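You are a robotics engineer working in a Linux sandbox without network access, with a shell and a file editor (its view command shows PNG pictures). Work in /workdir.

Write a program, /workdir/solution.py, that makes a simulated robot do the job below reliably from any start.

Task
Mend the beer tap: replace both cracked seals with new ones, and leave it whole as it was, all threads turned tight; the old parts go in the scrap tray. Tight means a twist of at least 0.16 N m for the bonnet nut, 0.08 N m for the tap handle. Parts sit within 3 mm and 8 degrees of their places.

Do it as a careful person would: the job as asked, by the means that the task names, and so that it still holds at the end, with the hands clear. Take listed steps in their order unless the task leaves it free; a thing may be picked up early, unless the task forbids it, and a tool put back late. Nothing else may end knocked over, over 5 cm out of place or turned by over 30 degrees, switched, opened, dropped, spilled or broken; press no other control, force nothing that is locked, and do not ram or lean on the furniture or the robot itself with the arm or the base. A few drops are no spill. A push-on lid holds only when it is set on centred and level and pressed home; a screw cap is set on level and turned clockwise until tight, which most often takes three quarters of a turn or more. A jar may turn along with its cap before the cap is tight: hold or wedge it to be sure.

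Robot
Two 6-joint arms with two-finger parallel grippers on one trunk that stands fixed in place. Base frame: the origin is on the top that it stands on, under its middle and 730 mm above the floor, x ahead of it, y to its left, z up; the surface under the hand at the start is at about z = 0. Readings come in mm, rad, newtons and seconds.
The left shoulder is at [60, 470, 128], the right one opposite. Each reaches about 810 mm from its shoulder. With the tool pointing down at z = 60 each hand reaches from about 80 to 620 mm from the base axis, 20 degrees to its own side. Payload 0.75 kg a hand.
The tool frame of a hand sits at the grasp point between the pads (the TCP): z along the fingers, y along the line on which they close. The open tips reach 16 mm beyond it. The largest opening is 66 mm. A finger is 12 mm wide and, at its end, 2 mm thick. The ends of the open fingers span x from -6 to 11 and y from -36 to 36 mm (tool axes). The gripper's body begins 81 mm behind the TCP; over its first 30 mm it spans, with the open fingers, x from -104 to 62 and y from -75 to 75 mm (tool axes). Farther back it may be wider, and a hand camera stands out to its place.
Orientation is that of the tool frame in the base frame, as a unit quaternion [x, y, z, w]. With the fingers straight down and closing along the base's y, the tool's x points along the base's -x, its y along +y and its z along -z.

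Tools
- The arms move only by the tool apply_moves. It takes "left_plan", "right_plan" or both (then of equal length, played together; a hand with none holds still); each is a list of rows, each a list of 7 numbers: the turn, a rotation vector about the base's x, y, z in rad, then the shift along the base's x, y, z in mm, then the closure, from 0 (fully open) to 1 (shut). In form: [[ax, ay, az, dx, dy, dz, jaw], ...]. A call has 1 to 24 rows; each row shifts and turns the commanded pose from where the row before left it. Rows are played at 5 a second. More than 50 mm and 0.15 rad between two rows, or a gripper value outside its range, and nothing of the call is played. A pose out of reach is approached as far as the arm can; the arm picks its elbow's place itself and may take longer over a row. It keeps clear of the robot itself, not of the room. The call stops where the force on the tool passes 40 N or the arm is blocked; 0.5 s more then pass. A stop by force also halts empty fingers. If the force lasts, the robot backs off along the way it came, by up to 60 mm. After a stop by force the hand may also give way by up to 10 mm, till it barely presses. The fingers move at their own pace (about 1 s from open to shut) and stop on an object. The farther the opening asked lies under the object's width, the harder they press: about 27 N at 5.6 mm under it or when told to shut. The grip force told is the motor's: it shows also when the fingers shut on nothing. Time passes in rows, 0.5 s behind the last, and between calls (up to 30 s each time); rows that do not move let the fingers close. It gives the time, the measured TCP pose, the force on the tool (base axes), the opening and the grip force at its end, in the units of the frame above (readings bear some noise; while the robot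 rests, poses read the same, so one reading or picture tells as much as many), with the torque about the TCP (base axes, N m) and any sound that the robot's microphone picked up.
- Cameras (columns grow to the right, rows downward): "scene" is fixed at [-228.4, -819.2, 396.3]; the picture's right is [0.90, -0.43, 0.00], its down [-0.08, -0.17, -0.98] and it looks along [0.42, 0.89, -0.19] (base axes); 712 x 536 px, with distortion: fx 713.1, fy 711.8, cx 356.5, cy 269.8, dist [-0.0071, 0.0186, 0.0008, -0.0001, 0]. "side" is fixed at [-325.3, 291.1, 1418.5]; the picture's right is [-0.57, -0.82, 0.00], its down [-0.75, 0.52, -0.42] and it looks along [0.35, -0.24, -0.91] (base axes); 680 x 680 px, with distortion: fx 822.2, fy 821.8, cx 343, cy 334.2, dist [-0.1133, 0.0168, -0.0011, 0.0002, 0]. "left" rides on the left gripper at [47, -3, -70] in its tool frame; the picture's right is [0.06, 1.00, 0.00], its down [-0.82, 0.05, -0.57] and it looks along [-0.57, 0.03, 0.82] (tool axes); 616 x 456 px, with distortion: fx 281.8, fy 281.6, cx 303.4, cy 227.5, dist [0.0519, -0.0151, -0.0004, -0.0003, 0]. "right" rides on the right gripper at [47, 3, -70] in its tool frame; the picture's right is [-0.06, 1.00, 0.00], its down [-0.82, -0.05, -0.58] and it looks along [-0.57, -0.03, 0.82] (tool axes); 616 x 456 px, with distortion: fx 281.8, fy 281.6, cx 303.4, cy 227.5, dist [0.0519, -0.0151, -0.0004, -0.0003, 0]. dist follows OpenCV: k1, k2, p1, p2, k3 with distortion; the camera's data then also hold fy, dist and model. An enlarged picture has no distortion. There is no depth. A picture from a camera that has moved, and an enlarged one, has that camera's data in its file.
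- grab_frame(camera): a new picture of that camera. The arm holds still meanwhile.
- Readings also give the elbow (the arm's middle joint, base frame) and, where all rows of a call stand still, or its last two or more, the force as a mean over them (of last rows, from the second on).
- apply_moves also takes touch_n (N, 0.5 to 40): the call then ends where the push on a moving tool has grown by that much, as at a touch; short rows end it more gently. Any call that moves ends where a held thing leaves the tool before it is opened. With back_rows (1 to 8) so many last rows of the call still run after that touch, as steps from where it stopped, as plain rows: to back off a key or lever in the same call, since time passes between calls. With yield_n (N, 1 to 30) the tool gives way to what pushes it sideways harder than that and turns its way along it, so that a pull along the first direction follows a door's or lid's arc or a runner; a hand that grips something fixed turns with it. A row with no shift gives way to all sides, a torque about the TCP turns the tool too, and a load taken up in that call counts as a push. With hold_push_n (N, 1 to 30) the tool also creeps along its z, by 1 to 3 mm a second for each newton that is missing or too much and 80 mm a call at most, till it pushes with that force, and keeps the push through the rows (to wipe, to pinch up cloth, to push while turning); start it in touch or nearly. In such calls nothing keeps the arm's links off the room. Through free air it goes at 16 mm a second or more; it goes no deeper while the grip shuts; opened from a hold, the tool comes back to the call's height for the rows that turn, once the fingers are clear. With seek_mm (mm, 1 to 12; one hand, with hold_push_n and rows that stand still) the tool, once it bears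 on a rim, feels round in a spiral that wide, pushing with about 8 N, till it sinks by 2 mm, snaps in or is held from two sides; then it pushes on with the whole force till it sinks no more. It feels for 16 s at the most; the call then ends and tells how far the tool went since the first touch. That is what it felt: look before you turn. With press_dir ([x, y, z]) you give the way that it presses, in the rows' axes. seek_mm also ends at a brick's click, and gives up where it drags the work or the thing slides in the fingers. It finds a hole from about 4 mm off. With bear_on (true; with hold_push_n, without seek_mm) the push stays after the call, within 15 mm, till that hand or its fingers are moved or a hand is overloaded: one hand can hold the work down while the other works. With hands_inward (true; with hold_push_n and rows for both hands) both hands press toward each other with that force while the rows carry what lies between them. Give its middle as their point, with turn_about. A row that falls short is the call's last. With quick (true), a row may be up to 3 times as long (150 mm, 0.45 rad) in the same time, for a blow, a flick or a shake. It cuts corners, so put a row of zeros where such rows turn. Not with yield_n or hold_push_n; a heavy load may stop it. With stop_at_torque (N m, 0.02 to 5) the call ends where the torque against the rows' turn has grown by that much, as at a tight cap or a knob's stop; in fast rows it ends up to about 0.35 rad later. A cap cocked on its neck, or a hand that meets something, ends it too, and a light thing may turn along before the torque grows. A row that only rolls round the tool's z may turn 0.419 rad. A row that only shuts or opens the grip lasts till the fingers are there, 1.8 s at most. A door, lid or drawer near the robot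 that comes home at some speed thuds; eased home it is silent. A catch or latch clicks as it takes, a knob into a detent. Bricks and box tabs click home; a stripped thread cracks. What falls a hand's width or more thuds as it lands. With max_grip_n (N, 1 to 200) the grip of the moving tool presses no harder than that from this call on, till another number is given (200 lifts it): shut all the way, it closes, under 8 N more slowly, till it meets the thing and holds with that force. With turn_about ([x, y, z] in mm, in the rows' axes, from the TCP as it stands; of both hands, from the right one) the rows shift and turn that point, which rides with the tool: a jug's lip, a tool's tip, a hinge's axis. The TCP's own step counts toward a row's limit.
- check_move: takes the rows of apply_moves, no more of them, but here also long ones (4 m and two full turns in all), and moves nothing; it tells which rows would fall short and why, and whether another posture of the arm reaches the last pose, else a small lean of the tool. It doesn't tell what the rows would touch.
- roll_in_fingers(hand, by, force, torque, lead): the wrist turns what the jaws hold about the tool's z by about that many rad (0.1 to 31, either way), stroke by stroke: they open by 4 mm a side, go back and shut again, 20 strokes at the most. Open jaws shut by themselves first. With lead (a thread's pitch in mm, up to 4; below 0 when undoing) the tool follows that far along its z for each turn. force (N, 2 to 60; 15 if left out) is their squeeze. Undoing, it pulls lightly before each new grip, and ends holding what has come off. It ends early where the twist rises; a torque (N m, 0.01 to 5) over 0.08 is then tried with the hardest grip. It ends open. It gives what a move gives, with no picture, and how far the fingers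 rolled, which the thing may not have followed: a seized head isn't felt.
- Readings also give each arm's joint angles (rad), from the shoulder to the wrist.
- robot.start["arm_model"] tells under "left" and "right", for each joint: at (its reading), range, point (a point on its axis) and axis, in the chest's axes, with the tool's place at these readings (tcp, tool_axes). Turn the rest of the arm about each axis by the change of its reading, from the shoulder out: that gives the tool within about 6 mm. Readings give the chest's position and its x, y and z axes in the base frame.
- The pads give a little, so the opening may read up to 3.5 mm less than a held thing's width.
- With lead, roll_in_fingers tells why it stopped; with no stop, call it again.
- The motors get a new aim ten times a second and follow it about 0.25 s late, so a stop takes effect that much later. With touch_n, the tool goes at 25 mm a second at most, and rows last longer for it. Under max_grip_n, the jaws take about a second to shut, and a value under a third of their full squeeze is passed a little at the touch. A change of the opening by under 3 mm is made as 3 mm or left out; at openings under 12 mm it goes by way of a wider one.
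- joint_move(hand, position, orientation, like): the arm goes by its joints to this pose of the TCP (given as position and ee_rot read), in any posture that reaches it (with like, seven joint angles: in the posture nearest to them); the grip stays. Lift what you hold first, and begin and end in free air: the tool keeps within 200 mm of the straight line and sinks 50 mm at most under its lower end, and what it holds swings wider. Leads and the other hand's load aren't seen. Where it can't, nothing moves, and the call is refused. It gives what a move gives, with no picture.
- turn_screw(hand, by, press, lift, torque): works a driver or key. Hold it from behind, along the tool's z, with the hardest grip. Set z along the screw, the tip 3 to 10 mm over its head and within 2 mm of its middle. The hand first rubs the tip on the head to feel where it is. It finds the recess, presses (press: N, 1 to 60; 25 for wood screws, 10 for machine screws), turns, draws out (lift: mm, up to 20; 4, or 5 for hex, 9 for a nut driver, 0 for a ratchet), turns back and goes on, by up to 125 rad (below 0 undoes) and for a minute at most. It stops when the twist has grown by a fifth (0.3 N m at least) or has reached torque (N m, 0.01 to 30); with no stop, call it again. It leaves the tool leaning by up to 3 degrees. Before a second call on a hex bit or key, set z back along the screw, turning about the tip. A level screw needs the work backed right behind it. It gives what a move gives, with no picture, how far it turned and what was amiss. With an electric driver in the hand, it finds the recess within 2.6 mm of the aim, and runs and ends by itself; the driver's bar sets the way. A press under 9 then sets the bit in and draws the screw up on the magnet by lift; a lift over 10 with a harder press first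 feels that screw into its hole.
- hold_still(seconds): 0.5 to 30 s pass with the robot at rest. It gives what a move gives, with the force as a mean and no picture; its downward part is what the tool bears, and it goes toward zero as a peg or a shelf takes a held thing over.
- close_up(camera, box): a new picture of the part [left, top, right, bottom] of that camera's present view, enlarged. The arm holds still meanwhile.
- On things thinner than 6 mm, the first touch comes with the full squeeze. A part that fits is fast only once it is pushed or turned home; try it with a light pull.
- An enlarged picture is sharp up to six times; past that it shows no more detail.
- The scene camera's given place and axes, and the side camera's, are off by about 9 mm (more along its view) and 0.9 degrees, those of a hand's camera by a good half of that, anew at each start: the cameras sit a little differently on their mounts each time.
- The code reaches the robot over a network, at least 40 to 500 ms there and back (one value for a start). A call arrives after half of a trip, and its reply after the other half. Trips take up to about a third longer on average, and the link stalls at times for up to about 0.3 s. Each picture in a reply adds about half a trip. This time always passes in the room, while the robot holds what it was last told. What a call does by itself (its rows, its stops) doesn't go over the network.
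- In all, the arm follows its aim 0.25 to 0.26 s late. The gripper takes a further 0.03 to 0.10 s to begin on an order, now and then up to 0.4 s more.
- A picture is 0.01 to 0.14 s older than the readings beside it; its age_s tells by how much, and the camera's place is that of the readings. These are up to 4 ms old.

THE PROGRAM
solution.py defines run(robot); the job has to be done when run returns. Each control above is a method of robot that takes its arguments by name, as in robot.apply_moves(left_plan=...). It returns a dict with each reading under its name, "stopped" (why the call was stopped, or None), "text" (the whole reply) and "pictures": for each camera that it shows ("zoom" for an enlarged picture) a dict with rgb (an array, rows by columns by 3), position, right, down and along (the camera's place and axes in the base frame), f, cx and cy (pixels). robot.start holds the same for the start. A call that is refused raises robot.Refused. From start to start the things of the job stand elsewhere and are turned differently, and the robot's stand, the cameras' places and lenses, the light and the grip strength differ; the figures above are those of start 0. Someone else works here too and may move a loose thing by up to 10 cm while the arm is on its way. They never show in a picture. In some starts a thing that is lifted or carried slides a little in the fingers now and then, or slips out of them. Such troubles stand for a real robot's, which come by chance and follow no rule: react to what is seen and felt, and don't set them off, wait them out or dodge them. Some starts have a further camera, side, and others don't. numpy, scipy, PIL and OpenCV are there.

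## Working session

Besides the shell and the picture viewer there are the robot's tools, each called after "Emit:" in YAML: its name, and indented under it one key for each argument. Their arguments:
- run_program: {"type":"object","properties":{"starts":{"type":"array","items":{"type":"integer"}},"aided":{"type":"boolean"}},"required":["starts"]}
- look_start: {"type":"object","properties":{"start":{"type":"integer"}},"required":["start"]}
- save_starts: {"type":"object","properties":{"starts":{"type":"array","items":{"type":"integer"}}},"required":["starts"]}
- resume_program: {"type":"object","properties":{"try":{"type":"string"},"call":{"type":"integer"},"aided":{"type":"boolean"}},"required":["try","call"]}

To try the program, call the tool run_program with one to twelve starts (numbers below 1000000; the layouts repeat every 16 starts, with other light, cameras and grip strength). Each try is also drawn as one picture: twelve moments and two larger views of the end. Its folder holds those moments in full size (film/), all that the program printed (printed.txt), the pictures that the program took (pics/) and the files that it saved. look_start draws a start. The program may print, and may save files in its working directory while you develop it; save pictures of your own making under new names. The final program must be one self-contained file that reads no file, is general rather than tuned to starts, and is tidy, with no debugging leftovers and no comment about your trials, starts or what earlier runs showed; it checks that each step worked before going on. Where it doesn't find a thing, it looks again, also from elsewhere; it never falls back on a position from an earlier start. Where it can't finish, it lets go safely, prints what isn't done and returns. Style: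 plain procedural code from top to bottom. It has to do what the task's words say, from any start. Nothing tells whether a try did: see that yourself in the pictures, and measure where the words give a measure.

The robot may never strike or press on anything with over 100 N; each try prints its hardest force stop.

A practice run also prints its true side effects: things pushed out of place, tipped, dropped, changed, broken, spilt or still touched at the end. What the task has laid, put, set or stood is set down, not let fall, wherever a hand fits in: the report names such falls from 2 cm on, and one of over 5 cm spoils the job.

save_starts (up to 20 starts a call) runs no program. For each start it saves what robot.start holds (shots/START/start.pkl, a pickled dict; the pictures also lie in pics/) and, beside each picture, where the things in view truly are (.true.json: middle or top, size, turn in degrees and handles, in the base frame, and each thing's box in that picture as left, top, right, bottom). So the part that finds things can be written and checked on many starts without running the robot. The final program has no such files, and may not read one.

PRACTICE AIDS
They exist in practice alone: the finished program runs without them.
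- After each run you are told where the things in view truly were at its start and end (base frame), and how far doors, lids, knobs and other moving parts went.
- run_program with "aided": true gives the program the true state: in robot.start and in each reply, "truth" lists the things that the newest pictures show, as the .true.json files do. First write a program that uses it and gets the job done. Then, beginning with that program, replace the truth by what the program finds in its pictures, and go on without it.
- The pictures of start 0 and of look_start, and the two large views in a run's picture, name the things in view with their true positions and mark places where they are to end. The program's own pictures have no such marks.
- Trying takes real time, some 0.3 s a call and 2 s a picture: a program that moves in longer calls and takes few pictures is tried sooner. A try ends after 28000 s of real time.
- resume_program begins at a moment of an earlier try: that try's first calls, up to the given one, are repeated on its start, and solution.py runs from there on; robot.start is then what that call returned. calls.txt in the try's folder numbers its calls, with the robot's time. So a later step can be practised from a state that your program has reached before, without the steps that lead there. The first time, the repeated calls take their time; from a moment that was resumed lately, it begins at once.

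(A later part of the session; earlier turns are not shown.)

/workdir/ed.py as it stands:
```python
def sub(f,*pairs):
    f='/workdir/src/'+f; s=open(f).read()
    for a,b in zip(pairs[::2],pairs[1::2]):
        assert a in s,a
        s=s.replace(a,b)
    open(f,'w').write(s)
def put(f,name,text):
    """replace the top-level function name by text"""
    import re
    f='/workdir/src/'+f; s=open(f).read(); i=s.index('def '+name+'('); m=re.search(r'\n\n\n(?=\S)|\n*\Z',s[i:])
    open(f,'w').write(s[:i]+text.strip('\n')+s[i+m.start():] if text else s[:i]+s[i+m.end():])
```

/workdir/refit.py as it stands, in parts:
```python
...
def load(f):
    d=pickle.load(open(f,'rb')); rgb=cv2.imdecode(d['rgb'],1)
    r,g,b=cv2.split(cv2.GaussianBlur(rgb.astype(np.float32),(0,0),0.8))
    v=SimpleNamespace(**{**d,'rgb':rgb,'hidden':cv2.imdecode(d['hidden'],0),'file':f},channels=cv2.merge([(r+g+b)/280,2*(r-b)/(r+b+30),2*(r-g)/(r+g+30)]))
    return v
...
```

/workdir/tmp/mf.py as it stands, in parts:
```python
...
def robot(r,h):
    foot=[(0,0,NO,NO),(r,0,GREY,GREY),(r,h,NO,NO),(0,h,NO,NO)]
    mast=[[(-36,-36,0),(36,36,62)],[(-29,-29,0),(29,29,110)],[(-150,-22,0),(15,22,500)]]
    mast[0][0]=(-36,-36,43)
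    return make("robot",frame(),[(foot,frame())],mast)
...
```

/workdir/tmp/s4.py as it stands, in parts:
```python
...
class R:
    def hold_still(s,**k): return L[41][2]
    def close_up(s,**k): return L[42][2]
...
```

```bash
cd /workdir; cp final.py solution.py; ls runs/094_start223/pics | grep png | tail -5; python - <<'E'
import glob,cv2,numpy as np
fs=sorted(glob.glob('runs/094_start223/pics/*.png'))
z=[f for f in fs if 'zoom' in f][-1]
a=cv2.resize(cv2.imread(z),(800,600))
b=[cv2.resize(cv2.imread(f'runs/093_start223/pics/{n}_zoom.png'),(800,600)) for n in (398,404,406)]
cv2.imwrite('tmp/m.png',np.vstack([np.hstack(b[:2]),np.hstack([b[2],a])]))
E
grep -n "def grasp\|def take\|def check_held\|def grip_on\|def fetch\|def shut" src/*.py; sed -n 130,218p src/g_job.py
```

```text
417_right.png
418_zoom.png
420_scene.png
src/d_arm.py:57:def take_readings(job, reply):
src/d_arm.py:145:def shut_jaws(job, hand):
src/e_see.py:25:def take_view(job, hand, points=None, margin=12):
src/f_plan.py:25:def grip_on(part, spin, lean):
src/g_job.py:172:def take(job, hand, part, goals, leans):
src/g_job.py:208:def check_held(job, hand):
src/g_job.py:377:def fetch(job, hands, part, goals, leans):
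        if all(hand.calibrated for hand in job.hands) and find_tap(job, views):
            break
    else:
        raise Trouble("the tap can't be found")
    for part in job.fitted:
        part.pose = seat_of(job, part)
    map_table(job, steady(job, views))
    for seal in job.new:
        if not try_spots(job, seal, views):
            find(job, seal)
    note("SURVEY", job.tap.pose[:3, 3], np.degrees(heading(job.tap.pose)), [s.pose[:2, 3].round() for s in job.new])  # DEV


# ---------------------------------------------------------------- taking and placing
def approach(job, hand, part, gap, plan):
    """Bring the open fingers just over a part, by sight. plan() gives the tool's pose in the part's frame, and its cost. Returns where that is."""
    open_jaws(job, hand, max(gap, 50))
    for _ in range(4):
        grip, cost = plan()
        if np.isinf(cost):
            raise Trouble(f"the {hand.name} hand can't get at the {part.name}")
        rise = max(outline_points(part)[:, 2].max() + 30 - (part.pose @ grip)[2, 3], 35)
        note("   grip", cost, np.degrees(np.r_[lean_and_yaw(hand, part.pose @ grip)]))  # DEV
        job.last_grip = part.pose @ grip
        travel(job, hand, raised(part.pose @ grip, rise))
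        before = part.pose
        if not look_at(job, hand, part):
            raise Trouble(f"the {part.name} isn't where it was")
        if norm(part.pose[:3, 3] - before[:3, 3]) < 6 and norm(part.pose[:3, 2] - before[:3, 2]) < 0.12:
            part.pose = frame(part.pose[:3, 3], rot(turn_between(before[:3, 2], part.pose[:3, 2])) @ before[:3, :3])
            break
    else:
        raise Trouble(f"the {part.name} can't be made out")
    open_jaws(job, hand, gap)
    steer(job, hand, [raised(part.pose @ grip, rise)], 15)
    settle(job, hand, raised(part.pose @ grip, 10), part.pad[2], 2)
    if part in job.fitted:
        sight_tap(job, hand)
    sight_part(job, hand, part, play_of(0.02, 1.5))
    return part.pose @ grip


def take(job, hand, part, goals, leans):
    """Grip a part so that it can be brought to one of the goals."""
    note("TAKE", hand.name, part.name)  # DEV
    pose = approach(job, hand, part, opening_for(part), lambda: best_grip(job, hand, part, goals, leans))
    settle(job, hand, pose, part.pad[2])
    if part in job.old + job.new:
        pinch(job, hand, part, pose)
    else:
        shut_jaws(job, hand)
    note("   gap", hand.gap)  # DEV
    if not part.width - 6.5 < hand.gap < part.width + 2:
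        raise Trouble(f"the fingers missed the {part.name}")
    clasp(hand, part)


def nudge(job, ring):
    """Shift a ring that can't be gripped as it is, with one closing finger: push it over, or draw it by its bore out of a narrow place.

    The other finger stays off the ring, as a pinch would wedge it on. Going back a little lets a drawn ring that has tipped lie flat again.
    """
    hand = min(free_hands(job), key=lambda hand: best_nudge(job, hand, ring)[1])
    note("HOOK", hand.name, is_tipped(ring))  # DEV
    start = approach(job, hand, ring, WIDEST, lambda: best_nudge(job, hand, ring))
    if best_hand(job, free_hands(job), ring, [], LEANS)[1] < HARD - 5:
        return
    lower(job, hand, start, ring.pad[2], 10, 0, np.inf)
    for gap in (22, 28) if is_tipped(ring) else (10, 26, 21):
        open_jaws(job, hand, gap)
    end = middle_of(ring) + DRAW * unit((start[:3, 3] - middle_of(ring)) @ start[:3, 1] * start[:3, 1])
    ring.pose = frame([*end[:2], surface_at(job, end)])
    steer(job, hand, [raised(start, 50)], 10)
    open_jaws(job, hand, WIDEST)
    if not look_at(job, hand, ring):
        raise Trouble(f"the {ring.name} hasn't followed the finger")


def check_held(job, hand):
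    """Make sure that the held part is still in the fingers. Tells whether it was seen there, not just felt."""
    part = hand.held
    if hand.gap > part.width - 7:
        if sight_held(job, hand, 30) or sight_held(job, hand, 80):
            return True
        if squeeze_felt(job, hand) > 0.8:
            return False
    hand.held = None
    raise Trouble(f"the {part.name} isn't in the fingers")
```

View /workdir/tmp/m.png

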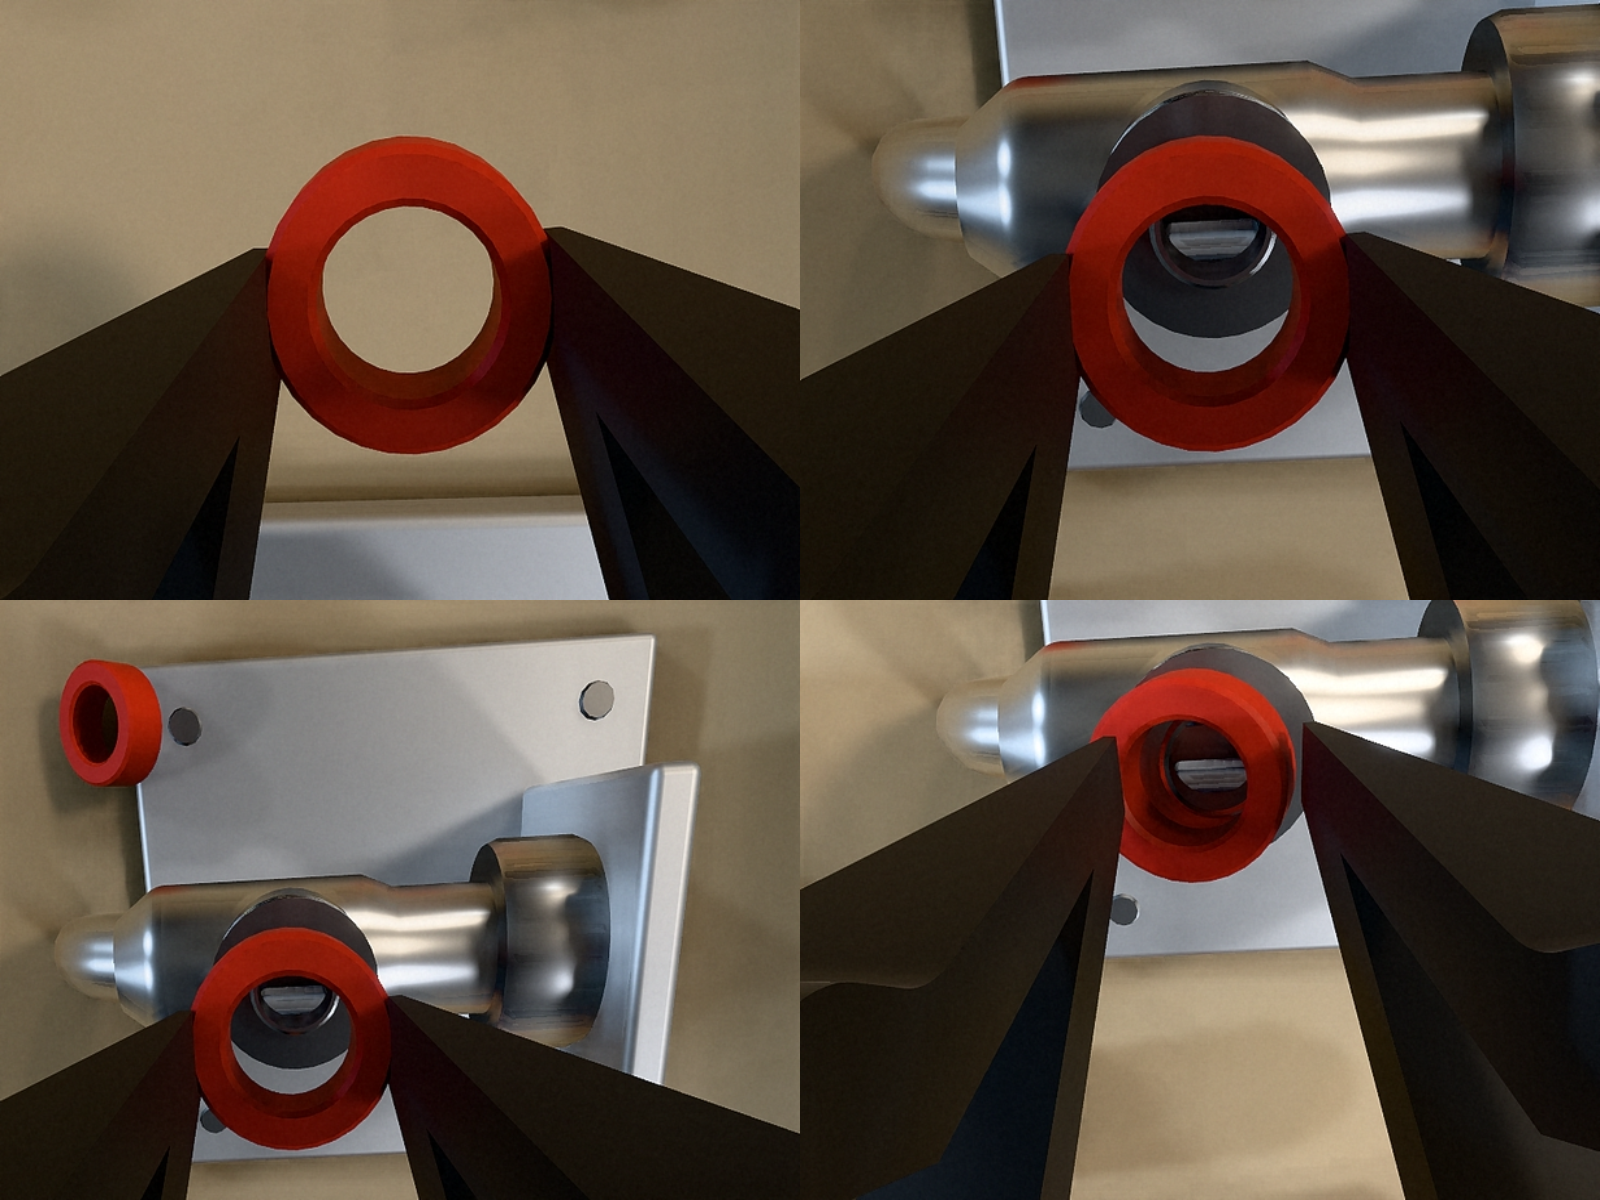

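```bash
cd /workdir; sed -n 55,215p src/d_arm.py; grep -n "def pinch" -A32 src/*.py | cut -d- -f3- 
```

```text
def take_readings(job, reply):
    for hand in job.hands:
        hand.read = frame(reply[hand.name + "_position"], Rotation.from_quat(reply[hand.name + "_ee_rot"]).as_matrix())
        hand.gap, hand.squeeze = reply[hand.name + "_finger_gap"], reply[hand.name + "_finger_force"]
        hand.push, hand.moment = reply[hand.name + "_wrist_force"][2], reply[hand.name + "_moment"][2]
        if reply.get("stopped"):
            hand.aim = hand.read
        if hand.held:
            hand.held.pose = true_pose(hand) @ inv(hand.grip)


def play(job, hand, aims, **options):
    """Command these poses one after the other. Returns why the arm was stopped, or None.

    A soft seal can set off the alarm for a lost load while it is still gripped: the move then goes on.
    """
    while aims:
        chunk, aims = aims[:24], aims[24:]
        rows = [[*rotvec(b[:3, :3] @ a[:3, :3].T).tolist(), *(b[:3, 3] - a[:3, 3]).tolist(), float(hand.jaw)]
                for a, b in zip([hand.aim] + chunk, chunk)]
        reply = job.robot.apply_moves(**{hand.name + "_plan": rows}, **options)
        hand.aim = chunk[-1]
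        take_readings(job, reply)
        if reply["stopped"] or "out of reach" in reply["text"]:
            note("STOP", hand.name, reply["stopped"] or [k + v for k, v in reply.items() if "reach" in k])  # DEV
            hand.aim = hand.read
            alarm = re.search(r"row (\d+) \((\w+) hand\): the held thing left the tool", reply["text"])
            if not alarm:
                return reply["stopped"] or "out of reach"
            loser = job.hands[alarm[2] == "right"]
            if loser.held and (loser.gap < loser.held.width - 7 or loser.squeeze < 0.5):
                part, loser.held = loser.held, None
                raise Trouble(f"the {part.name} has slipped out of the fingers")
            left_over = chunk[min(int(alarm[1]), len(chunk) - 1):]
            aims = poses_between(hand, hand.aim, left_over[0], 15) + left_over[1:] + aims
    return None


def aim_for(hand, T):
    """The command that brings the tool to a true pose, or as near as the arm stretches. The straighter the arm, the more it sags."""
    sag = np.interp(joints_for(hand, T)[2], [0.7, 1.6], [9, 1])
    aim = frame(T[:3, 3] - hand.shift + hand.lag[:3] + sag * Z, rot(hand.lag[3:]) @ hand.twist.T @ T[:3, :3])
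    arm = aim[:3, 3] - WRIST * aim[:3, 2] - hand.shoulder
    return frame(-max(norm(arm) - LONGEST, 0) * unit(arm)) @ aim


def sent_pose(hand):
    """The true pose that the present command stands for."""
    return hand.aim @ inv(aim_for(hand, true_pose(hand))) @ true_pose(hand)


def steer(job, hand, targets, stride=40, **options):
    """Go along straight lines through true poses, and come to rest."""
    aims = [hand.aim]
    for target in targets:
        aims += poses_between(hand, aims[-1], aim_for(hand, target), stride)
    return play(job, hand, aims[1:] + aims[-1:], **options)


def settle(job, hand, target, tip=0.0, within=0.6):
    """Come down on a pose in free air, again and again, till the point that lies tip along the tool's z is right over its place.

    Friction lets the joints stick anywhere near their aim: each approach shakes them loose, and its miss corrects the next.
    """
    outward = unit([*(target[:2, 3] - hand.shoulder[:2]), 0])
    above, lag = raised(target, 22) @ frame(R=rot(target[:3, :3].T @ (0.02 * outward))), hand.lag
    for attempt in range(12):
        steer(job, hand, [above, above, raised(target, 8), target], 7.5)
        now = true_pose(hand)
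        error = np.r_[target[:3, 3] - now[:3, 3], rotvec(target[:3, :3] @ now[:3, :3].T)]
        hand.lag = np.clip(hand.lag + error - 0.5 * np.clip(error, -2, 2), -MOST_LAG, MOST_LAG)
        miss = carry(target, tip * Z) - carry(now, tip * Z)
        if max(norm(miss[:2]), abs(miss[2]) / 2.5) < within * (1 + attempt / 12):
            break
        if hand.push > 15 and miss[2] < -2:
            hand.lag = lag
            raise Trouble(f"the {hand.name} hand bears on something")
    audit(job, hand)  # DEV
    note("   settled", attempt, miss, "lag", hand.lag[:3], np.degrees(hand.lag[3:]), "elbow", joints_for(hand, hand.read)[2], np.degrees(rotvec(target[:3, :3] @ now[:3, :3].T)))  # DEV
    if max(norm(miss[:2]), abs(miss[2]) / 2.5) > 2 * within + 2:
        raise Trouble(f"the {hand.name} hand doesn't get where it is sent")


def open_jaws(job, hand, gap):
    hand.jaw, hand.held = 1 - min(gap / WIDEST, 1), None
    play(job, hand, [hand.aim] * 2, max_grip_n=200)


def shut_jaws(job, hand):
    hand.jaw = 1.0
    for _ in range(6):
        before = hand.gap
        play(job, hand, [hand.aim] * 2, max_grip_n=30)
        if before - hand.gap < 0.4:
            break


def squeeze_felt(job, hand):
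    forces = []
    for _ in range(3):
        play(job, hand, [hand.aim])
        forces.append(hand.squeeze)
    return np.mean(forces)


def pinch(job, hand, seal, pose):
    """Close on a seal only as far as it takes to hold it, so that it keeps its shape. The jaws land only roughly where they are sent.

    A cracked seal comes off its seat best in a grip in which it hardly gives, so that is tried for first.
    """
    gap = seal.width - 3.6
    for attempt in range(-8 if seal in job.old and seal in job.fitted else 0, 6):
        open_jaws(job, hand, seal.width + 8)
        if not -2.5 < true_pose(hand)[2, 3] - pose[2, 3] < 1:
            settle(job, hand, pose, seal.pad[2])
        open_jaws(job, hand, gap)
        force, give = squeeze_felt(job, hand), seal.width - hand.gap
        note("   pinch", gap, hand.gap, force, true_pose(hand)[2, 3] - pose[2, 3])  # DEV
        holds = force > 3 and give < 2.6 if attempt < 0 else force > 1.4 and give < 4.8
        if holds and give > -0.3 and true_pose(hand)[2, 3] - pose[2, 3] < 1.8:
            break
        if attempt >= 0 and not holds:
            gap += 0.5 if force > 1.4 else -0.5


def swing_to(job, hand, target):
    """A move by the joints, after which the commanded pose is known exactly."""
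    aim = aim_for(hand, target)
    take_readings(job, job.robot.joint_move(hand=hand.name, position=aim[:3, 3].tolist(),
                                            orientation=Rotation.from_matrix(aim[:3, :3]).as_quat().tolist()))
    hand.aim = aim


src/d_arm.py:162:def pinch(job, hand, seal, pose):
    """Close on a seal only as far as it takes to hold it, so that it keeps its shape. The jaws land only roughly where they are sent.

    A cracked seal comes off its seat best in a grip in which it hardly gives, so that is tried for first.
    """
    gap = seal.width - 3.6
    for attempt in range(-8 if seal in job.old and seal in job.fitted else 0, 6):
        open_jaws(job, hand, seal.width + 8)
        if not -2.5 < true_pose(hand)[2, 3] - pose[2, 3] < 1:
            settle(job, hand, pose, seal.pad[2])
        open_jaws(job, hand, gap)
        force, give = squeeze_felt(job, hand), seal.width - hand.gap
        note("   pinch", gap, hand.gap, force, true_pose(hand)[2, 3] - pose[2, 3])  # DEV
        holds = force > 3 and give < 2.6 if attempt < 0 else force > 1.4 and give < 4.8
        if holds and give > -0.3 and true_pose(hand)[2, 3] - pose[2, 3] < 1.8:
            break
        if attempt >= 0 and not holds:
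            gap += 0.5 if force > 1.4 else -0.5


def swing_to(job, hand, target):
    """A move by the joints, after which the commanded pose is known exactly."""
    aim = aim_for(hand, target)
    take_readings(job, job.robot.joint_move(hand=hand.name, position=aim[:3, 3].tolist(),
                                            orientation=Rotation.from_matrix(aim[:3, :3]).as_quat().tolist()))
    hand.aim = aim
```

```bash
cd /workdir; python - <<'E'
import pickle
L=pickle.load(open('runs/092_start161/log.pkl','rb'))
print(type(L),len(L)); print(L[360] if isinstance(L,list) else list(L)[:5])
E
```

```text
<class 'list'> 701
('apply_moves', {'right_plan': [[-0.002354485913688901, -0.0006505567467846515, 0.00019381623167922428, 0.15439503217487527, -0.18478152847964058, -3.0633602742023385, 0.6757575757575758], [0.0, 0.0, 0.0, 0.0, 0.0, 0.0, 0.6757575757575758]]}, {'stopped': None, 'text': "t: 669.0\nleft_position: [232.7, 362.1, 201.6]\nleft_ee_rot: [-0.007, 1.0, 0.001, -0.004]\nleft_wrist_force: [-0.7, -0.1, -0.9]\nleft_moment: [0.01, -0.02, 0.02]\nleft_finger_gap: 7.0\nleft_finger_force: 32.2\nleft_joint angles: [0.557, -0.508, 0.0, 2.14, 0.003, 1.52, 0.569]\nleft_elbow: [-20.1, 519.9, 419.1]\nright_position: [125.4, 5.7, 120.9]\nright_ee_rot: [-0.003, 0.998, 0.016, -0.06]\nright_wrist_force: [0.5, 1.4, 4.7]\nright_moment: [-0.32, 0.18, 0.05]\nright_finger_gap: 21.3\nright_finger_force: 1.0\nright_joint angles: [1.382, 0.443, 0.0, 1.309, 0.127, 1.381, 1.354]\nright_elbow: [93.9, -291.1, 373.2]\nright joints allow a turn about the tool's z of: [1.571, -4.363]\nchest position: [-0.0, -0.0, 128.0]\nchest axes: [[1.0, 0.0, 0.0], [0.0, 1.0, 0.0], [0.0, 0.0, 1.0]]", 't': 669.0, 'left_position': [232.7, 362.1, 201.6], 'left_ee_rot': [-0.007, 1.0, 0.001, -0.004], 'left_wrist_force':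 [-0.7, -0.1, -0.9], 'left_moment': [0.01, -0.02, 0.02], 'left_finger_gap': 7.0, 'left_finger_force': 32.2, 'left_joint angles': [0.557, -0.508, 0.0, 2.14, 0.003, 1.52, 0.569], 'left_elbow': [-20.1, 519.9, 419.1], 'right_position': [125.4, 5.7, 120.9], 'right_ee_rot': [-0.003, 0.998, 0.016, -0.06], 'right_wrist_force': [0.5, 1.4, 4.7], 'right_moment': [-0.32, 0.18, 0.05], 'right_finger_gap': 21.3, 'right_finger_force': 1.0, 'right_joint angles': [1.382, 0.443, 0.0, 1.309, 0.127, 1.381, 1.354], 'right_elbow': [93.9, -291.1, 373.2], "right joints allow a turn about the tool's z of": [1.571, -4.363], 'chest position': [-0.0, -0.0, 128.0], 'chest axes': [[1.0, 0.0, 0.0], [0.0, 1.0, 0.0], [0.0, 0.0, 1.0]], 'truth': [{'name': 'new seal', 'centre': [125.0, 0.0, 99.0], 'size': [25.0, 25.0, 10.0], 'yaw': 157.0, 'tilt': 3, 'foot_top_z': [93.0, 105.0]}, {'name': 'tap lever', 'centre': [229.0, 358.0, 174.0], 'size': [23.0, 23.0, 77.0], 'yaw': 2.0, 'tilt': 2, 'foot_top_z': [135.0, 213.0]}, {'name': 'new seal', 'centre': [203.0, -21.0, 13.0], 'size': [25.0, 25.0, 10.0], 'yaw': -179.0, 'tilt': 0, 'foot_top_z': [8.0, 18.0]}, {'name': 'bonnet nut', 'centre': [246.0, -163.0, 20.0], 'size': [38.0, 38.0, 40.0], 'yaw': -130.0, 'tilt': 0, 'foot_top_z': [0.0, 40.0]}, {'name': 'tap handle', 'centre': [116.0, -133.0, 35.0], 'size': [29.0, 29.0, 70.0], 'yaw': -172.0, 'tilt': 0, 'foot_top_z': [0.0, 70.0]}, {'name': 'tap scrap', 'top': [190.0, -241.0, 4.0], 'size': [124.0, 94.0], 'yaw': -59.0}, {'name': 'spares block', 'centre': [201.0, 243.0, 8.0], 'size': [120.0, 65.0, 15.0], 'yaw': -68.0, 'tilt': 0, 'foot_top_z': [0.0, 15.0]}, {'name': 'scrap tray', 'centre': [190.0, -241.0, 13.0], 'size': [130.0, 100.0, 25.0], 'yaw': -59.0, 'tilt': 0, 'foot_top_z': [0.0, 25.0]}, {'name': 'leaflet', 'centre': [411.0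, 43.0, 133.0], 'size': [420.0, 193.0, 265.0], 'yaw': -89.0, 'tilt': 0, 'foot_top_z': [0.0, 265.0]}], 'pictures': {}})
```

```bash
cd /workdir; cat > tmp/lowsq.py <<'E'
import glob,pickle,re,numpy as np,os
rows=[]
for d in sorted(glob.glob('runs/0[7-9]?_start*')):
    if not os.path.exists(d+'/notes.txt') or not os.path.exists(d+'/log.pkl'): continue
    t=open(d+'/notes.txt').read()
    m=re.search(r'== 7 .*?(?=CENTRE|TROUBLE|== 8)',t,re.S)
    if not m: continue
    seg=m[0].split('\n')
    downs=[int(l.split()[0]) for l in seg if re.match(r'\s*\d+\s+down',l)]
    inh=[re.findall(r'\[([^\]]*)\]',l)[0].split()[2] for l in seg if 'in hand' in l and '[' in l]
    if not downs: continue
    try: L=pickle.load(open(d+'/log.pkl','rb'))
    except Exception: continue
    hand='right'
    sq=[L[c-1][2].get(hand+'_finger_force') for c in downs if c-1<len(L)]
    print(d[5:],'z',' '.join(inh),'| sq',' '.join(str(s) for s in sq))
E
./py tmp/lowsq.py > tmp/lowsq.txt; wc -l tmp/lowsq.txt; tail -70 tmp/lowsq.txt | cut -c1-120
```

```text
96 tmp/lowsq.txt
078_start80 z 18.2 18.0 | sq 1.4 1.8 1.7 1.3 2.1 1.5
078_start81 z 20.1 20.2 | sq 1.4 1.4 1.6 1.3 1.9
078_start84 z 18.2 16.1 | sq 2.9 2.2 2.8 3.7 2.6
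078_start86 z 18.5 18.3 | sq 2.1 2.3 1.8 2.3
078_start87 z 18.4 16.7 | sq 2.4 1.9 2.7 2.2 2.8 2.7 2.3 2.5
078_start90 z 19.9 19.4 | sq 1.0 1.3 1.3 1.3 1.7 2.5
078_start91 z 17.7 18.9 | sq 1.3 2.1 1.7 1.8 1.9 2.0
078_start95 z 18.1 17.6 | sq 1.9 1.9 2.1 1.7 2.5 2.1 2.1 2.2
078_start96 z 19.4 17.5 | sq 2.1 2.6 2.3 2.7 3.4
078_start97 z 18.6 16.9 | sq 1.8 1.6 1.4 1.2 2.1 1.9 2.4 1.5
083_start112 z 18.4 18.0 | sq 1.7 1.8 0.8 1.0 1.3
083_start113 z 18.0 18.0 | sq 2.0 1.5 1.5 0.7 1.4
083_start115 z 18.4 17.6 | sq 2.4 2.2 1.7 1.9 2.5 2.5
083_start116 z 20.1 18.4 | sq None 1.7 1.6 0.9 1.5 1.7 1.8
083_start117 z 17.0 16.8 | sq 2.2 1.6 1.7 1.9 2.7 2.6 1.7
083_start121 z 18.1 18.0 | sq None 2.4 2.6 2.8 2.1 2.7 2.8 3.4
083_start122 z 19.2 19.0 | sq 2.5 2.4 1.6 2.3 2.1
083_start123 z 20.5 23.1 | sq 1.4 1.5 2.1 1.5 1.8
083_start125 z 17.7 18.0 | sq None 1.8 1.8 1.9 1.8
083_start127 z 18.1 17.7 | sq 1.3 1.8 1.6 1.5 1.4 1.9 0.8
083_start85 z 18.1 19.1 | sq 1.9 2.3 2.2 2.0 2.4 1.9 2.5
083_start99 z 17.4 17.0 | sq 2.7 2.3 2.3 2.0 1.9 1.7
087_start128 z 19.7 17.6 | sq 1.6 2.0 1.2 1.0 2.1
087_start129 z 20.4 20.1 | sq 2.4 1.6 2.0 1.7 2.9 1.5
087_start130 z 18.2 17.9 | sq 2.1 2.4 2.7 2.4 2.3
087_start131 z 18.4 17.8 | sq 3.6 3.0 3.8 3.1
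087_start133 z 17.1 16.8 | sq 2.0 1.5 1.9 1.7 1.8 1.8
087_start136 z 17.8 17.2 | sq 1.0 1.8 2.1 1.4 1.9 1.5 1.0 0.7
087_start137 z 18.1 15.4 | sq 1.5 2.5 2.8 2.5 1.9 2.9
087_start140 z 19.1 18.8 | sq 2.7 3.1 3.0 3.0 3.0 3.2 3.6
087_start142 z 17.5 17.2 | sq 2.2 2.0 1.6 1.6 1.5
087_start143 z 18.4 18.5 | sq 1.9 2.3 1.5 1.7 2.0 2.4
087_start145 z 17.4 17.6 | sq 1.9 1.1 1.8 0.8 1.4 2.1
087_start147 z 19.5 19.4 | sq 1.9 2.3 2.1 2.0 1.7
089_start148 z 18.0 20.9 | sq None 1.7 1.3 1.6 1.6 1.7 1.7
089_start149 z 17.7 17.1 | sq 1.3 1.6 1.3 1.7 1.4
089_start150 z 17.8 17.8 | sq 2.1 1.9 2.2 2.2 1.7
089_start151 z 18.5 18.4 | sq 2.9 2.7 2.5 4.0 3.3 2.6
089_start152 z 18.4 17.7 | sq 2.4 1.9 1.3 1.9 1.6 1.7
089_start153 z 18.6 18.7 | sq 1.6 1.6 2.0 3.1 2.1 1.9
089_start154 z 17.8 17.3 | sq 2.1 2.3 2.4 2.5 2.2 2.7 2.5
089_start155 z 19.8 21.6 | sq 1.3 1.6 1.6 1.9 1.3 1.5
089_start156 z 18.7 18.3 | sq 2.1 1.5 1.9 1.5 2.2
089_start157 z 19.3 23.0 | sq 2.0 1.9 1.9 1.0 1.5
089_start163 z 17.7 16.2 | sq 2.6 2.2 2.6 2.9 2.6 3.3
089_start179 z 20.1 19.7 | sq 3.0 2.3 2.8 3.0 2.9 3.3 3.1
091_start158 z 20.0 19.8 | sq 1.9 2.2 1.9 2.4 2.3 3.2 3.2
091_start159 z 19.1 18.8 | sq 1.2 1.9 1.3 1.3 1.8 1.9 2.6
091_start160 z 17.1 16.7 | sq 1.2 1.6 1.7 2.0 1.5 1.5
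091_start161 z 17.3 17.1 | sq 1.3 1.1 1.1 1.5 1.2
091_start162 z 19.1 17.2 | sq None 2.0 2.0 2.8 2.5 2.4 2.6
091_start164 z 18.2 22.1 20.8 19.7 | sq 2.1 1.5 2.3 1.7 1.5 1.8
091_start165 z 17.6 17.4 | sq 1.6 2.5 1.8 2.2 2.2 2.4
091_start166 z 17.9 18.1 | sq 2.0 2.2 2.2 1.7 2.2
091_start200 z 18.9 18.4 | sq None 1.4 1.9 1.4 1.8 1.4 1.5
091_start203 z 16.8 19.2 | sq 2.0 1.5 1.8 1.8 1.5 2.0 1.4 1.9 1.8
091_start207 z 17.3 17.6 | sq 2.0 1.4 2.4 2.3 2.0 2.1 2.1
091_start209 z 20.4 20.1 | sq None 1.3 1.5 1.4 1.9 2.2 1.8 1.9
092_start161 z 20.0 24.5 | sq 0.9 1.3 1.0 1.0
092_start166 z 17.7 17.8 | sq 3.2 3.0 3.4 3.1 3.3 3.2
092_start167 z 17.5 17.8 | sq 2.1 2.7 2.3 2.3 2.9 1.2
092_start168 z 17.6 16.3 | sq None 1.8 1.9 1.7 1.6 1.2 1.7
092_start169 z 18.5 18.4 | sq 2.9 2.9 3.1 2.9 2.9 3.0 3.7
092_start170 z 18.1 18.5 | sq 2.3 2.4 2.4 3.0 2.4 2.6 2.4 1.9 2.1
092_start171 z 20.0 20.8 21.2 | sq 1.4 1.4 1.2 0.9 1.3 1.1
092_start173 z 19.5 27.7 28.2 | sq 2.0 2.1 2.6 2.5
092_start175 z 18.1 17.4 | sq 1.7 1.6 1.6 1.8 2.2 3.1 2.0 2.7 2.5
092_start177 z 17.9 17.0 | sq 1.9 2.0 1.6 1.6 2.3 1.8 1.3
092_start182 z 19.6 19.4 | sq 3.9 3.9 3.8 3.5 3.3
092_start200 z 17.8 17.2 | sq 1.8 1.7 2.1 1.9 1.4 1.1
```

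```bash
cd /workdir; sed -n 346,425p src/g_job.py; sed -n 479,505p src/g_job.py; sed -n 568,575p src/g_job.py; sed -n 652,760p src/g_job.py
```

```text
def free_hands(job):
    return [hand for hand in job.hands if not hand.held]


def best_hand(job, hands, part, goals, leans):
    """Which of these hands can best bring a part to one of its goals, and at what cost."""
    return min(((hand, best_grip(job, hand, part, goals, leans)[1] + 0.3 * hand.side) for hand in hands), key=lambda choice: choice[1])


def make_ready(job, hands, part, goals, leans):
    """See to it that one of these hands can bring a part to one of its goals. Returns that hand.

    If need be, the part is first nudged, stood up, or moved to where both hands reach it.
    """
    for attempt in range(5):
        hand, cost = best_hand(job, hands, part, goals, leans)
        note("   ready?", hand.name, cost)  # DEV
        if cost < HARD + 10 * attempt or part in job.fitted and cost < np.inf:
            return hand
        spots = list(islice(free_spots(job, part, hands[-1:] + free_hands(job), (job.tap.pose[:3, 3] + part.pose[:3, 3]) / 2), 8))
        ways = STEEP if is_tipped(part) else LEANS
        helper, cost = best_hand(job, free_hands(job), part, spots[:1], ways)
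        if part in job.old + job.new and part not in job.fitted and (cost > HARD + 10 * attempt or is_tipped(part)):
            nudge(job, part)
        else:
            take(job, helper, part, spots[:1], ways)
            lift(job, helper)
            set_down(job, helper, spots)
    raise Trouble(f"there is no way to get at the {part.name}")


def fetch(job, hands, part, goals, leans):
    """Pick a part up with the hand that can best bring it to one of its goals. Returns that hand."""
    hand = make_ready(job, hands, part, goals, leans)
    take(job, hand, part, goals, leans)
    lift(job, hand)
    return hand


# ---------------------------------------------------------------- threads
STROKE, STROKE_RISE = 5.6, 1.2
TWIST_MARGIN = 0.15  # N m, for the wrist's friction and the noise of its reading


def roll(job, hand, angle, step=0.4, **options):
    """Turn the tool about its own axis, clockwise from above if angle is positive."""
    n = int(abs(angle) / step) + 1
    return play(job, hand, [hand.aim @ frame(R=rot(angle * (i + 1) / n * Z)) for i in range(n)], **options)


def roll_to(job, hand, wrist, **options):
    return roll(job, hand, wrist - joints_for(hand, hand.aim)[5], **options)


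def regrip(job, hand, part, wrist, height):
    """Let go of a part that stands about this high on its thread, roll the wrist back and grip it again."""
    open_jaws(job, hand, part.width + 10)
    part.pose = raised(seat_of(job, part), np.clip(height, 0, part.thread))
    roll_to(job, hand, wrist)
    sunk = part.pose[2, 3] + part.hold - true_pose(hand)[2, 3]
    if abs(sunk) > 2:
        play(job, hand, [raised(hand.aim, 15), raised(hand.aim, 15), raised(hand.aim, 0.7 * sunk)])
    note("   regrip", sunk, part.pose[2, 3] + part.hold - true_pose(hand)[2, 3], true_pose(hand)[:2, 3] - part.pose[:2, 3])  # DEV
    shut_jaws(job, hand)
    clasp(hand, part)


def comes_off(job, hand):
    """Pull at the held part. If its thread holds, the hand goes back."""
    aim, height = hand.aim, hand.read[2, 3]
    for pull in (8, 10, 12, 15, 18, 21, 25):
        stopped = play(job, hand, [raised(aim, pull)] * 3)
        note("   pull", pull, hand.read[2, 3] - height, hand.push, hand.gap)  # DEV
        if hand.read[2, 3] - height > 7:
            return True
        if stopped or hand.push < -15:
            break
    play(job, hand, [aim] * 2)
    return False

def lay_ready(job, seal):
    """Choose the seal that goes under the lever, one that the lever hems in if there is such, and see to it that the right hand can get it."""
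    left, right = job.hands
    other, seat = job.new[1], [seat_of(job, seal)]
    hemmed_in = [best_hand(job, job.hands, spare, seat, LEANS)[1] > HARD for spare in job.new]
    lever_pose, job.lever.pose = job.lever.pose, NOWHERE
    costs = [best_grip(job, right, spare, seat, LEANS)[1] for spare in job.new]
    job.lever.pose = lever_pose
    note("   right costs", costs, hemmed_in)  # DEV
    if min(costs) > HARD:
        costs = [100 + best_grip(job, left, spare, [], LEANS)[1] for spare in job.new]
    first = np.argmin([cost - HARD * (cost <= HARD and stuck) for cost, stuck in zip(costs, hemmed_in)])
    if first:
        seal.pose, other.pose = other.pose, seal.pose
    if costs[first] > HARD:
        make_ready(job, [right], seal, seat, LEANS)


def draw_lever(job, lever):
    left = job.hands[0]
    if lever in job.fitted:
        take(job, left, lever, [], LEANS)
        lift(job, left)
    park(job, left)


def leave_in_seat(job, hand, part):


def fit_nut(job, nut):
    if nut not in job.fitted:
        fit_upper_seal(job, job.new[1])
    screw_on(job, nut)



def back_off(job, hand):
    """Open a hand where it stands, and raise it."""
    open_jaws(job, hand, hand.gap + 12)
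    steer(job, hand, [raised(true_pose(hand), np.clip(300 - hand.read[2, 3], 0, 50))], 15)


def recover(job, part):
    """After a mishap, get the hands clear, and find out where the part in work is, or the seal that the nut may have upset."""
    for hand in job.hands:
        if hand.held in job.fitted or not hand.held and not hand.parked:
            back_off(job, hand)
        elif part and hand.held is part:
            lift(job, hand)
            if part is not job.lever:
                put_aside(job, hand)
            if part is job.nut and job.new[1] in job.fitted:
                find(job, job.new[1])
            return
    if part:
        find(job, part)


def persist(job, step, part):
    """Do a step, and after a mishap do it again, if possible with another grip."""
    for attempt in range(6):
        try:
            if attempt:
                recover(job, part)
            return step(job, part)
        except (Trouble, job.robot.Refused) as trouble:
            note("TROUBLE", trouble)  # DEV
            print(f"Mishap: {trouble}.")
            job.failed.append(job.last_grip)
            last = trouble
    raise last


def give_up(job):
    """Put down what the hands carry, and take them away."""
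    for hand in job.hands:
        try:
            if hand.held and hand.held not in job.fitted:
                lift(job, hand)
                put_aside(job, hand)
        except (Trouble, job.robot.Refused) as trouble:
            print(f"Mishap: {trouble}.")
        back_off(job, hand)


def run(robot):
    job = begin(robot)
    to_do = steps_of(job)
    try:
        while to_do:
            persist(job, *to_do[0][1:])
            to_do.pop(0)
        for hand in job.hands:
            park(job, hand)
        print("The tap is mended.")
    except Exception as trouble:
        print(f"Stopped: {trouble}. Not done: {', '.join(name for name, _, _ in to_do) or 'take the hands away'}.")
        give_up(job)
```

```bash
cd /workdir; sed -n 1,128p src/g_job.py
```

```text
# ---------------------------------------------------------------- looking for things
SWEEPS = (0, -1.3, 1.3)


def seat_of(job, part):
    return raised(job.tap.pose, part.seat)


def note_fitted(job, part, fitted):
    job.fitted = [other for other in job.fitted if other is not part] + [part] * fitted


def note_seated(job, part):
    part.pose = seat_of(job, part)
    note_fitted(job, part, True)


def is_seated(job, part):
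    return part in job.fitted and norm(middle_of(part) - carry(seat_of(job, part), part.bounds[0].mean(0))) < 3 and tilt_of(part.pose) < 0.12


def is_scrapped(job, part):
    return box_distance(job.tray.blocks[0], carry(inv(job.tray.pose), middle_of(part) * [1, 1, 0])) <= 0 and middle_of(part)[2] < 25


def look_at(job, hand, part):
    """Correct the hand's pose by the tap, then the part's. Tells whether the part is about where it is thought to be."""
    sight_tap(job, hand)
    if part not in job.fitted:
        return sight_loose(job, hand, part)
    return sight_part(job, hand, part, play_of(0.06, 2)) if part.askew is None else sight_askew(job, hand, part)


def stays_on(job, hand, seal):
    """Tell whether a fitted seal is still on the tap, by as much of it as shows past the held part."""
    seen = sight_askew(job, hand, seal) if seal.askew is not None else sight_part(job, hand, seal, play_of(0.02, 1))
    note_seated(job, seal)
    return seen


def inspect(job, part):
    """Go and look at a part with a free hand; at one on the tap, if need be, with both. Tells whether it is there."""
    point, fitted = carry(part.pose, part.hold * Z), part in job.fitted
    for hand in sorted(free_hands(job), key=lambda hand: norm(hand.shoulder - point)):
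        pose = lookout(job, hand, point, [], [0]) if fitted else lookout(job, hand, point, [job.tap] + job.fitted)
        if pose is not None:
            open_jaws(job, hand, WIDEST)
            travel(job, hand, pose)
            seen = look_at(job, hand, part)
            if seen or not fitted:
                return seen
    return False


def sweep(job, yaw):
    """Views of the whole table from high above it."""
    views = []
    for hand in job.hands:
        for x in (50, 140, 230, 320):
            travel(job, hand, tool_pose([x, hand.side * 170, 335], hand.side * yaw))
            hand.calibrated = hand.calibrated or calibrate_camera(job, hand)
            views.append(shaded(take_view(job, hand), [hand.held] if hand.held else []))
    return views


def steady(job, views):
    """Correct the poses of views by the tap, where they show it."""
    for view in views:
        view.pose = frame(view.read[:3, 3] + view.hand.shift, view.hand.twist @ view.read[:3, :3]) @ view.hand.mount
        if correct_by_tap(job, view, 1.5):
            place_robot(job, view)
    return views


def try_spots(job, part, views):
    """Inspect the places where views show something like a loose part. Tells whether it was found."""
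    for spot in spots_of(job, views, part)[:5]:
        note("   spot", spot)  # DEV
        part.pose = frame(spot * [1, 1, 0])
        if inspect(job, part):
            return True
    part.pose = NOWHERE
    return False


def find(job, part):
    """Look for a part where it was last, on the tap or off it, and then all over the table."""
    note("FIND", part.name)  # DEV
    last = middle_of(part)
    if is_placed(part):
        if norm(last[:2] - job.tap.pose[:2, 3]) < 25:
            note_seated(job, part)
            if inspect(job, part):
                return
        note_fitted(job, part, False)
        part.pose = frame([*last[:2], surface_at(job, last)])
        if inspect(job, part):
            return
    part.pose = NOWHERE
    for yaw in SWEEPS:
        views = steady(job, sweep(job, yaw))
        map_table(job, views)
        if try_spots(job, part, views):
            return
    raise Trouble(f"the {part.name} can't be found")


def find_tray_again(job, hand):
    """Look down on the tray; if it isn't there any more, look all over the table."""
    for yaw in (None, *SWEEPS):
        if yaw is not None:
            map_table(job, steady(job, sweep(job, yaw)))
        pose = lookout(job, hand, job.tray.pose[:3, 3] + 125 * Z, [], [-20]) if is_placed(job.tray) else None
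        if pose is not None:
            open_jaws(job, hand, WIDEST)
            travel(job, hand, pose)
            view = take_view(job, hand)
            seen = find_tray([view])
            note("   tray", seen is not None and seen[:3, 3] - job.tray.pose[:3, 3]); keep(view, "tray", job.tray, seen)  # DEV
            if seen is not None:
                job.tray.pose = seen
                return
    raise Trouble("the scrap tray can't be found")


def survey(job, _):
    """Find the tap, what stands around it, and both new seals."""
    for yaw in SWEEPS:
```

```bash
cd /workdir; cat go.sh; sed -n 1,200p build.py | head -120; ls *.py; cat tmp/e102.py | head -30
```

```text
#!/bin/bash
# go.sh [first last resume]
python build.py
cat > solution.py <<EOT
import sys; sys.path.insert(0,'/workdir')
import harness
def run(robot): harness.run(robot,${1:-0},${2:-99},${3:+'$3'})
EOT
if [ -n "$3" ]; then python -c "
import pickle,tap,glob
for f in sorted(glob.glob('runs/$3/job$1.pkl')): print(f,'call',pickle.load(open(f,'rb'))[1])"; fi
import glob,re,sys
s=''.join(open(f).read() for f in sorted(glob.glob('/workdir/src/*.py'))).rstrip()+'\n'
open('/workdir/tap.py','w').write(s)
open('/workdir/final.py','w').write(''.join(l for l in s.splitlines(True) if '# DEV' not in l))
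ba0.py
build.py
cal_data.py
cal_fing.py
cal_he.py
cal_tap.py
cal_tap2.py
cal_tap3.py
cal_tap4.py
dev.py
devlog.py
dq.py
ed.py
final.py
final_e102.py
fits.py
fs.py
harness.py
he0.py
lay.py
lg.py
mc.py
models0.py
models1.py
mont.py
off.py
pm.py
raw.py
refit.py
slides.py
solution.py
t_E.py
t_E2.py
t_fing.py
t_he.py
t_map.py
t_map2.py
t_map3.py
t_scale.py
t_tap.py
tap.py
undef.py
vis.py
from ed import *
sub('g_job.py','''def line_up(job, hand, goal):
    """Hold the part over its goal on the tap. One that is to be screwed must also be in line with the wrist."""
    if not any(bring_over(job, hand, goal, higher) for higher in (0, 12, 25)):
        raise Trouble(f"the {hand.held.name} can't be lined up with the tap")
''','''def line_up(job, hand, goal, seal=None):
    """Hold the part over its goal, with the tap and any given seal on it in sight. One that is to be screwed must be in line with the wrist."""
    if not any(bring_over(job, hand, goal, higher) and (not seal or stays_on(job, hand, seal)) for higher in (0, 12, 25)):
        raise Trouble(f"the {hand.held.name} can't be lined up with the {(seal or job.tap).name}")
''','''        line_up(job, hand, goal)
        if seal and not stays_on(job, hand, seal):
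            raise Trouble(f"the {seal.name} isn't on the tap any more")
''','''        line_up(job, hand, goal, seal)
''')
```

```bash
cd /workdir; cat harness.py; cat > solution.py <<'E'
import numpy as np
def show(r, tag):
    print(tag, r['right_position'], r['right_finger_gap'], r['right_finger_force'], r['right_wrist_force'], [(t['centre'], t['tilt']) for t in r.get('truth', []) if t['name']=='new seal'])
def run(robot):
    show(robot.start, 'start')
    j = 1-21.4/66
    r = robot.apply_moves(right_plan=[[0,0,0,0,0,5,j]]*4+[[0,0,0,0,0,0,j]]); show(r,'up')
    j = 1-37/66
    r = robot.apply_moves(right_plan=[[0,0,0,0,0,0,j]]*2); show(r,'open')
    r = robot.apply_moves(right_plan=[[0,0,0,0,0,12,j]]*2); show(r,'up')
    r = robot.close_up(camera='right', box=[200, 130, 420, 330])
    r = robot.hold_still(seconds=2); show(r, 'now')
E
```

```text
import sys,pickle,traceback,json,os
import dev,devlog,tap
from devlog import note
def run(robot,first=0,last=99,resume=None,extra=None):
    robot=dev.Rec(robot); robot.base=0; devlog.ROBOT[0]=robot; devlog.ON[0]=True
    tap.print=lambda *a: None
    try:
        if resume and '*' in resume:
            import glob,re
            def far(f):
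                j=pickle.load(open(f,'rb'))[0]
                return sum(tap.norm(h.read[:3,3]-robot.start[h.name+'_position']) for h in j.hands)
            f=min(glob.glob(f'/workdir/runs/{resume}/job*.pkl'),key=far); resume=f.split('/')[-2]; n=last-first; first=int(re.findall(r'job(\d+)',f)[0]); last=first+n
            print('resumed',resume,first,round(far(f),1))
        if resume:
            job,robot.base=pickle.load(open(f'/workdir/runs/{resume}/job{first}.pkl','rb')); job.robot=robot; refresh(job)
        else: job=tap.begin(robot)
        steps=tap.steps_of(job)
        for i,(name,step,part) in list(enumerate(steps))[first:last]:
            note('==',i,name); tap.persist(job,step,part); truth(robot)
            job.robot=None; pickle.dump((job,devlog.ncalls()),open(f'job{i+1}.pkl','wb')); job.robot=robot
        if extra: extra(job)
        elif last>len(steps):
            for h in job.hands: tap.park(job,h)
        print('done',devlog.ncalls())
    except Exception as e:
        note(traceback.format_exc()); print(devlog.ncalls(),[l for l in devlog.LINES if ' == ' in l[:9]][-1:],repr(e), '' if isinstance(e,tap.Trouble) else traceback.format_exc()[-600:])
    finally:
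        print(' | '.join(l.replace('TROUBLE the','') for l in devlog.LINES if 'TROUBLE' in l[:14])[:400])
        robot.save(); devlog.flush()
def truth(robot):
    for n,k,r in robot.log[::-1]:
        if r.get('truth') and n=='close_up':
            note('   TRUTH',str([(t['name'][-6:],*map(int,t['centre']),int(t['yaw']),t.get('tilt')) for t in r['truth'] if 'centre' in t and any(x in t['name'] for x in('handle','lever','nut','seal'))]).replace(', ',',').replace("'",'')); return

def refresh(job):
    class R:
        start={'pictures':{h:{'f':1,'cx':1,'cy':1,'rgb':tap.np.zeros((1,1,3))} for h in('left','right')}}
    tr,sw=tap.take_readings,tap.swing_to; tap.take_readings=tap.swing_to=lambda *a:None
    new=tap.begin(R); tap.take_readings,tap.swing_to=tr,sw
    things=lambda j:[j.tap,j.tray,j.block,j.leaflet,j.robot_body]+j.parts
    for a,b in zip(things(job),things(new)):
        vars(a).update({**vars(b),'pose':tap.NOWHERE if a.pose[2,3]<-1000 else a.pose})
    for k,v in vars(new).items(): vars(job).setdefault(k,v)
    for a,b in zip(job.hands,new.hands):
        for k,v in vars(b).items(): vars(a).setdefault(k,v)
        a.calibrated=True
```

Emit:
resume_program:
  try: "093_start223"
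  call: 372
  aided: true

```text
start 223: the program ran to its end; ended at 582 s after 5 calls; force stops 0; side effects: tap lever is still touched; picture: runs/095_start223/film.png
truly, at the start (base frame, mm): new seal middle [218.0, 147.0, 5.0], turned 113.0 degrees; tap lever middle [175.0, 50.0, 109.0], turned -90.0 degrees; new seal middle [136.0, 98.0, 11.0], turned -112.0 degrees; bonnet nut middle [175.0, 50.0, 103.0], turned -90.0 degrees; tap handle middle [175.0, 50.0, 175.0], turned -90.0 degrees; tap scrap top [201.0, -168.0, 4.0], turned -80.0 degrees; leaflet middle [452.0, 132.0, 133.0], turned -82.0 degrees; spares block middle [247.0, 243.0, 8.0], turned -81.0 degrees; narrow segment middle [213.0, -743.0, 13.0], turned -98.0 degrees
truly, at the end (base frame, mm): new seal middle [171.0, 49.0, 96.0], turned 113.0 degrees; tap lever middle [226.0, 360.0, 172.0], turned -176.0 degrees; new seal middle [136.0, 98.0, 11.0], turned -112.0 degrees; bonnet nut middle [112.0, -59.0, 20.0], turned 23.0 degrees; tap handle middle [121.0, 269.0, 35.0], turned -8.0 degrees; cracked seal middle [209.0, -184.0, 9.0], turned -117.0 degrees; cracked seal middle [193.0, -153.0, 9.0], turned 8.0 degrees; tap scrap top [201.0, -168.0, 4.0], turned -80.0 degrees; spares block middle [247.0, 243.0, 8.0], turned -81.0 degrees; scrap tray middle [201.0, -168.0, 13.0], turned -80.0 degrees; leaflet middle [452.0, 132.0, 133.0], turned -82.0 degrees
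start [173.4, 40.2, 113.9] 21.8 0.2 [0.4, 2.1, 6.9] [([172.0, 49.0, 95.0], 14), ([136.0, 98.0, 11.0], 39)]
up [171.3, 38.9, 121.6] 21.8 0.1 [-1.0, -3.1, -4.1] [([171.0, 49.0, 96.0], 15), ([136.0, 98.0, 11.0], 39)]
open [171.4, 39.0, 121.8] 36.8 0.0 [0.3, -1.5, -3.5] [([171.0, 49.0, 96.0], 15), ([136.0, 98.0, 11.0], 39)]
up [171.2, 39.4, 137.9] 36.8 0.1 [0.2, 1.8, -6.7] [([171.0, 49.0, 96.0], 15), ([136.0, 98.0, 11.0], 39)]
now [171.5, 39.8, 139.3] 36.8 0.0 [1.9, 8.5, -2.4] [([171.0, 49.0, 96.0], 15), ([136.0, 98.0, 11.0], 39)]
```

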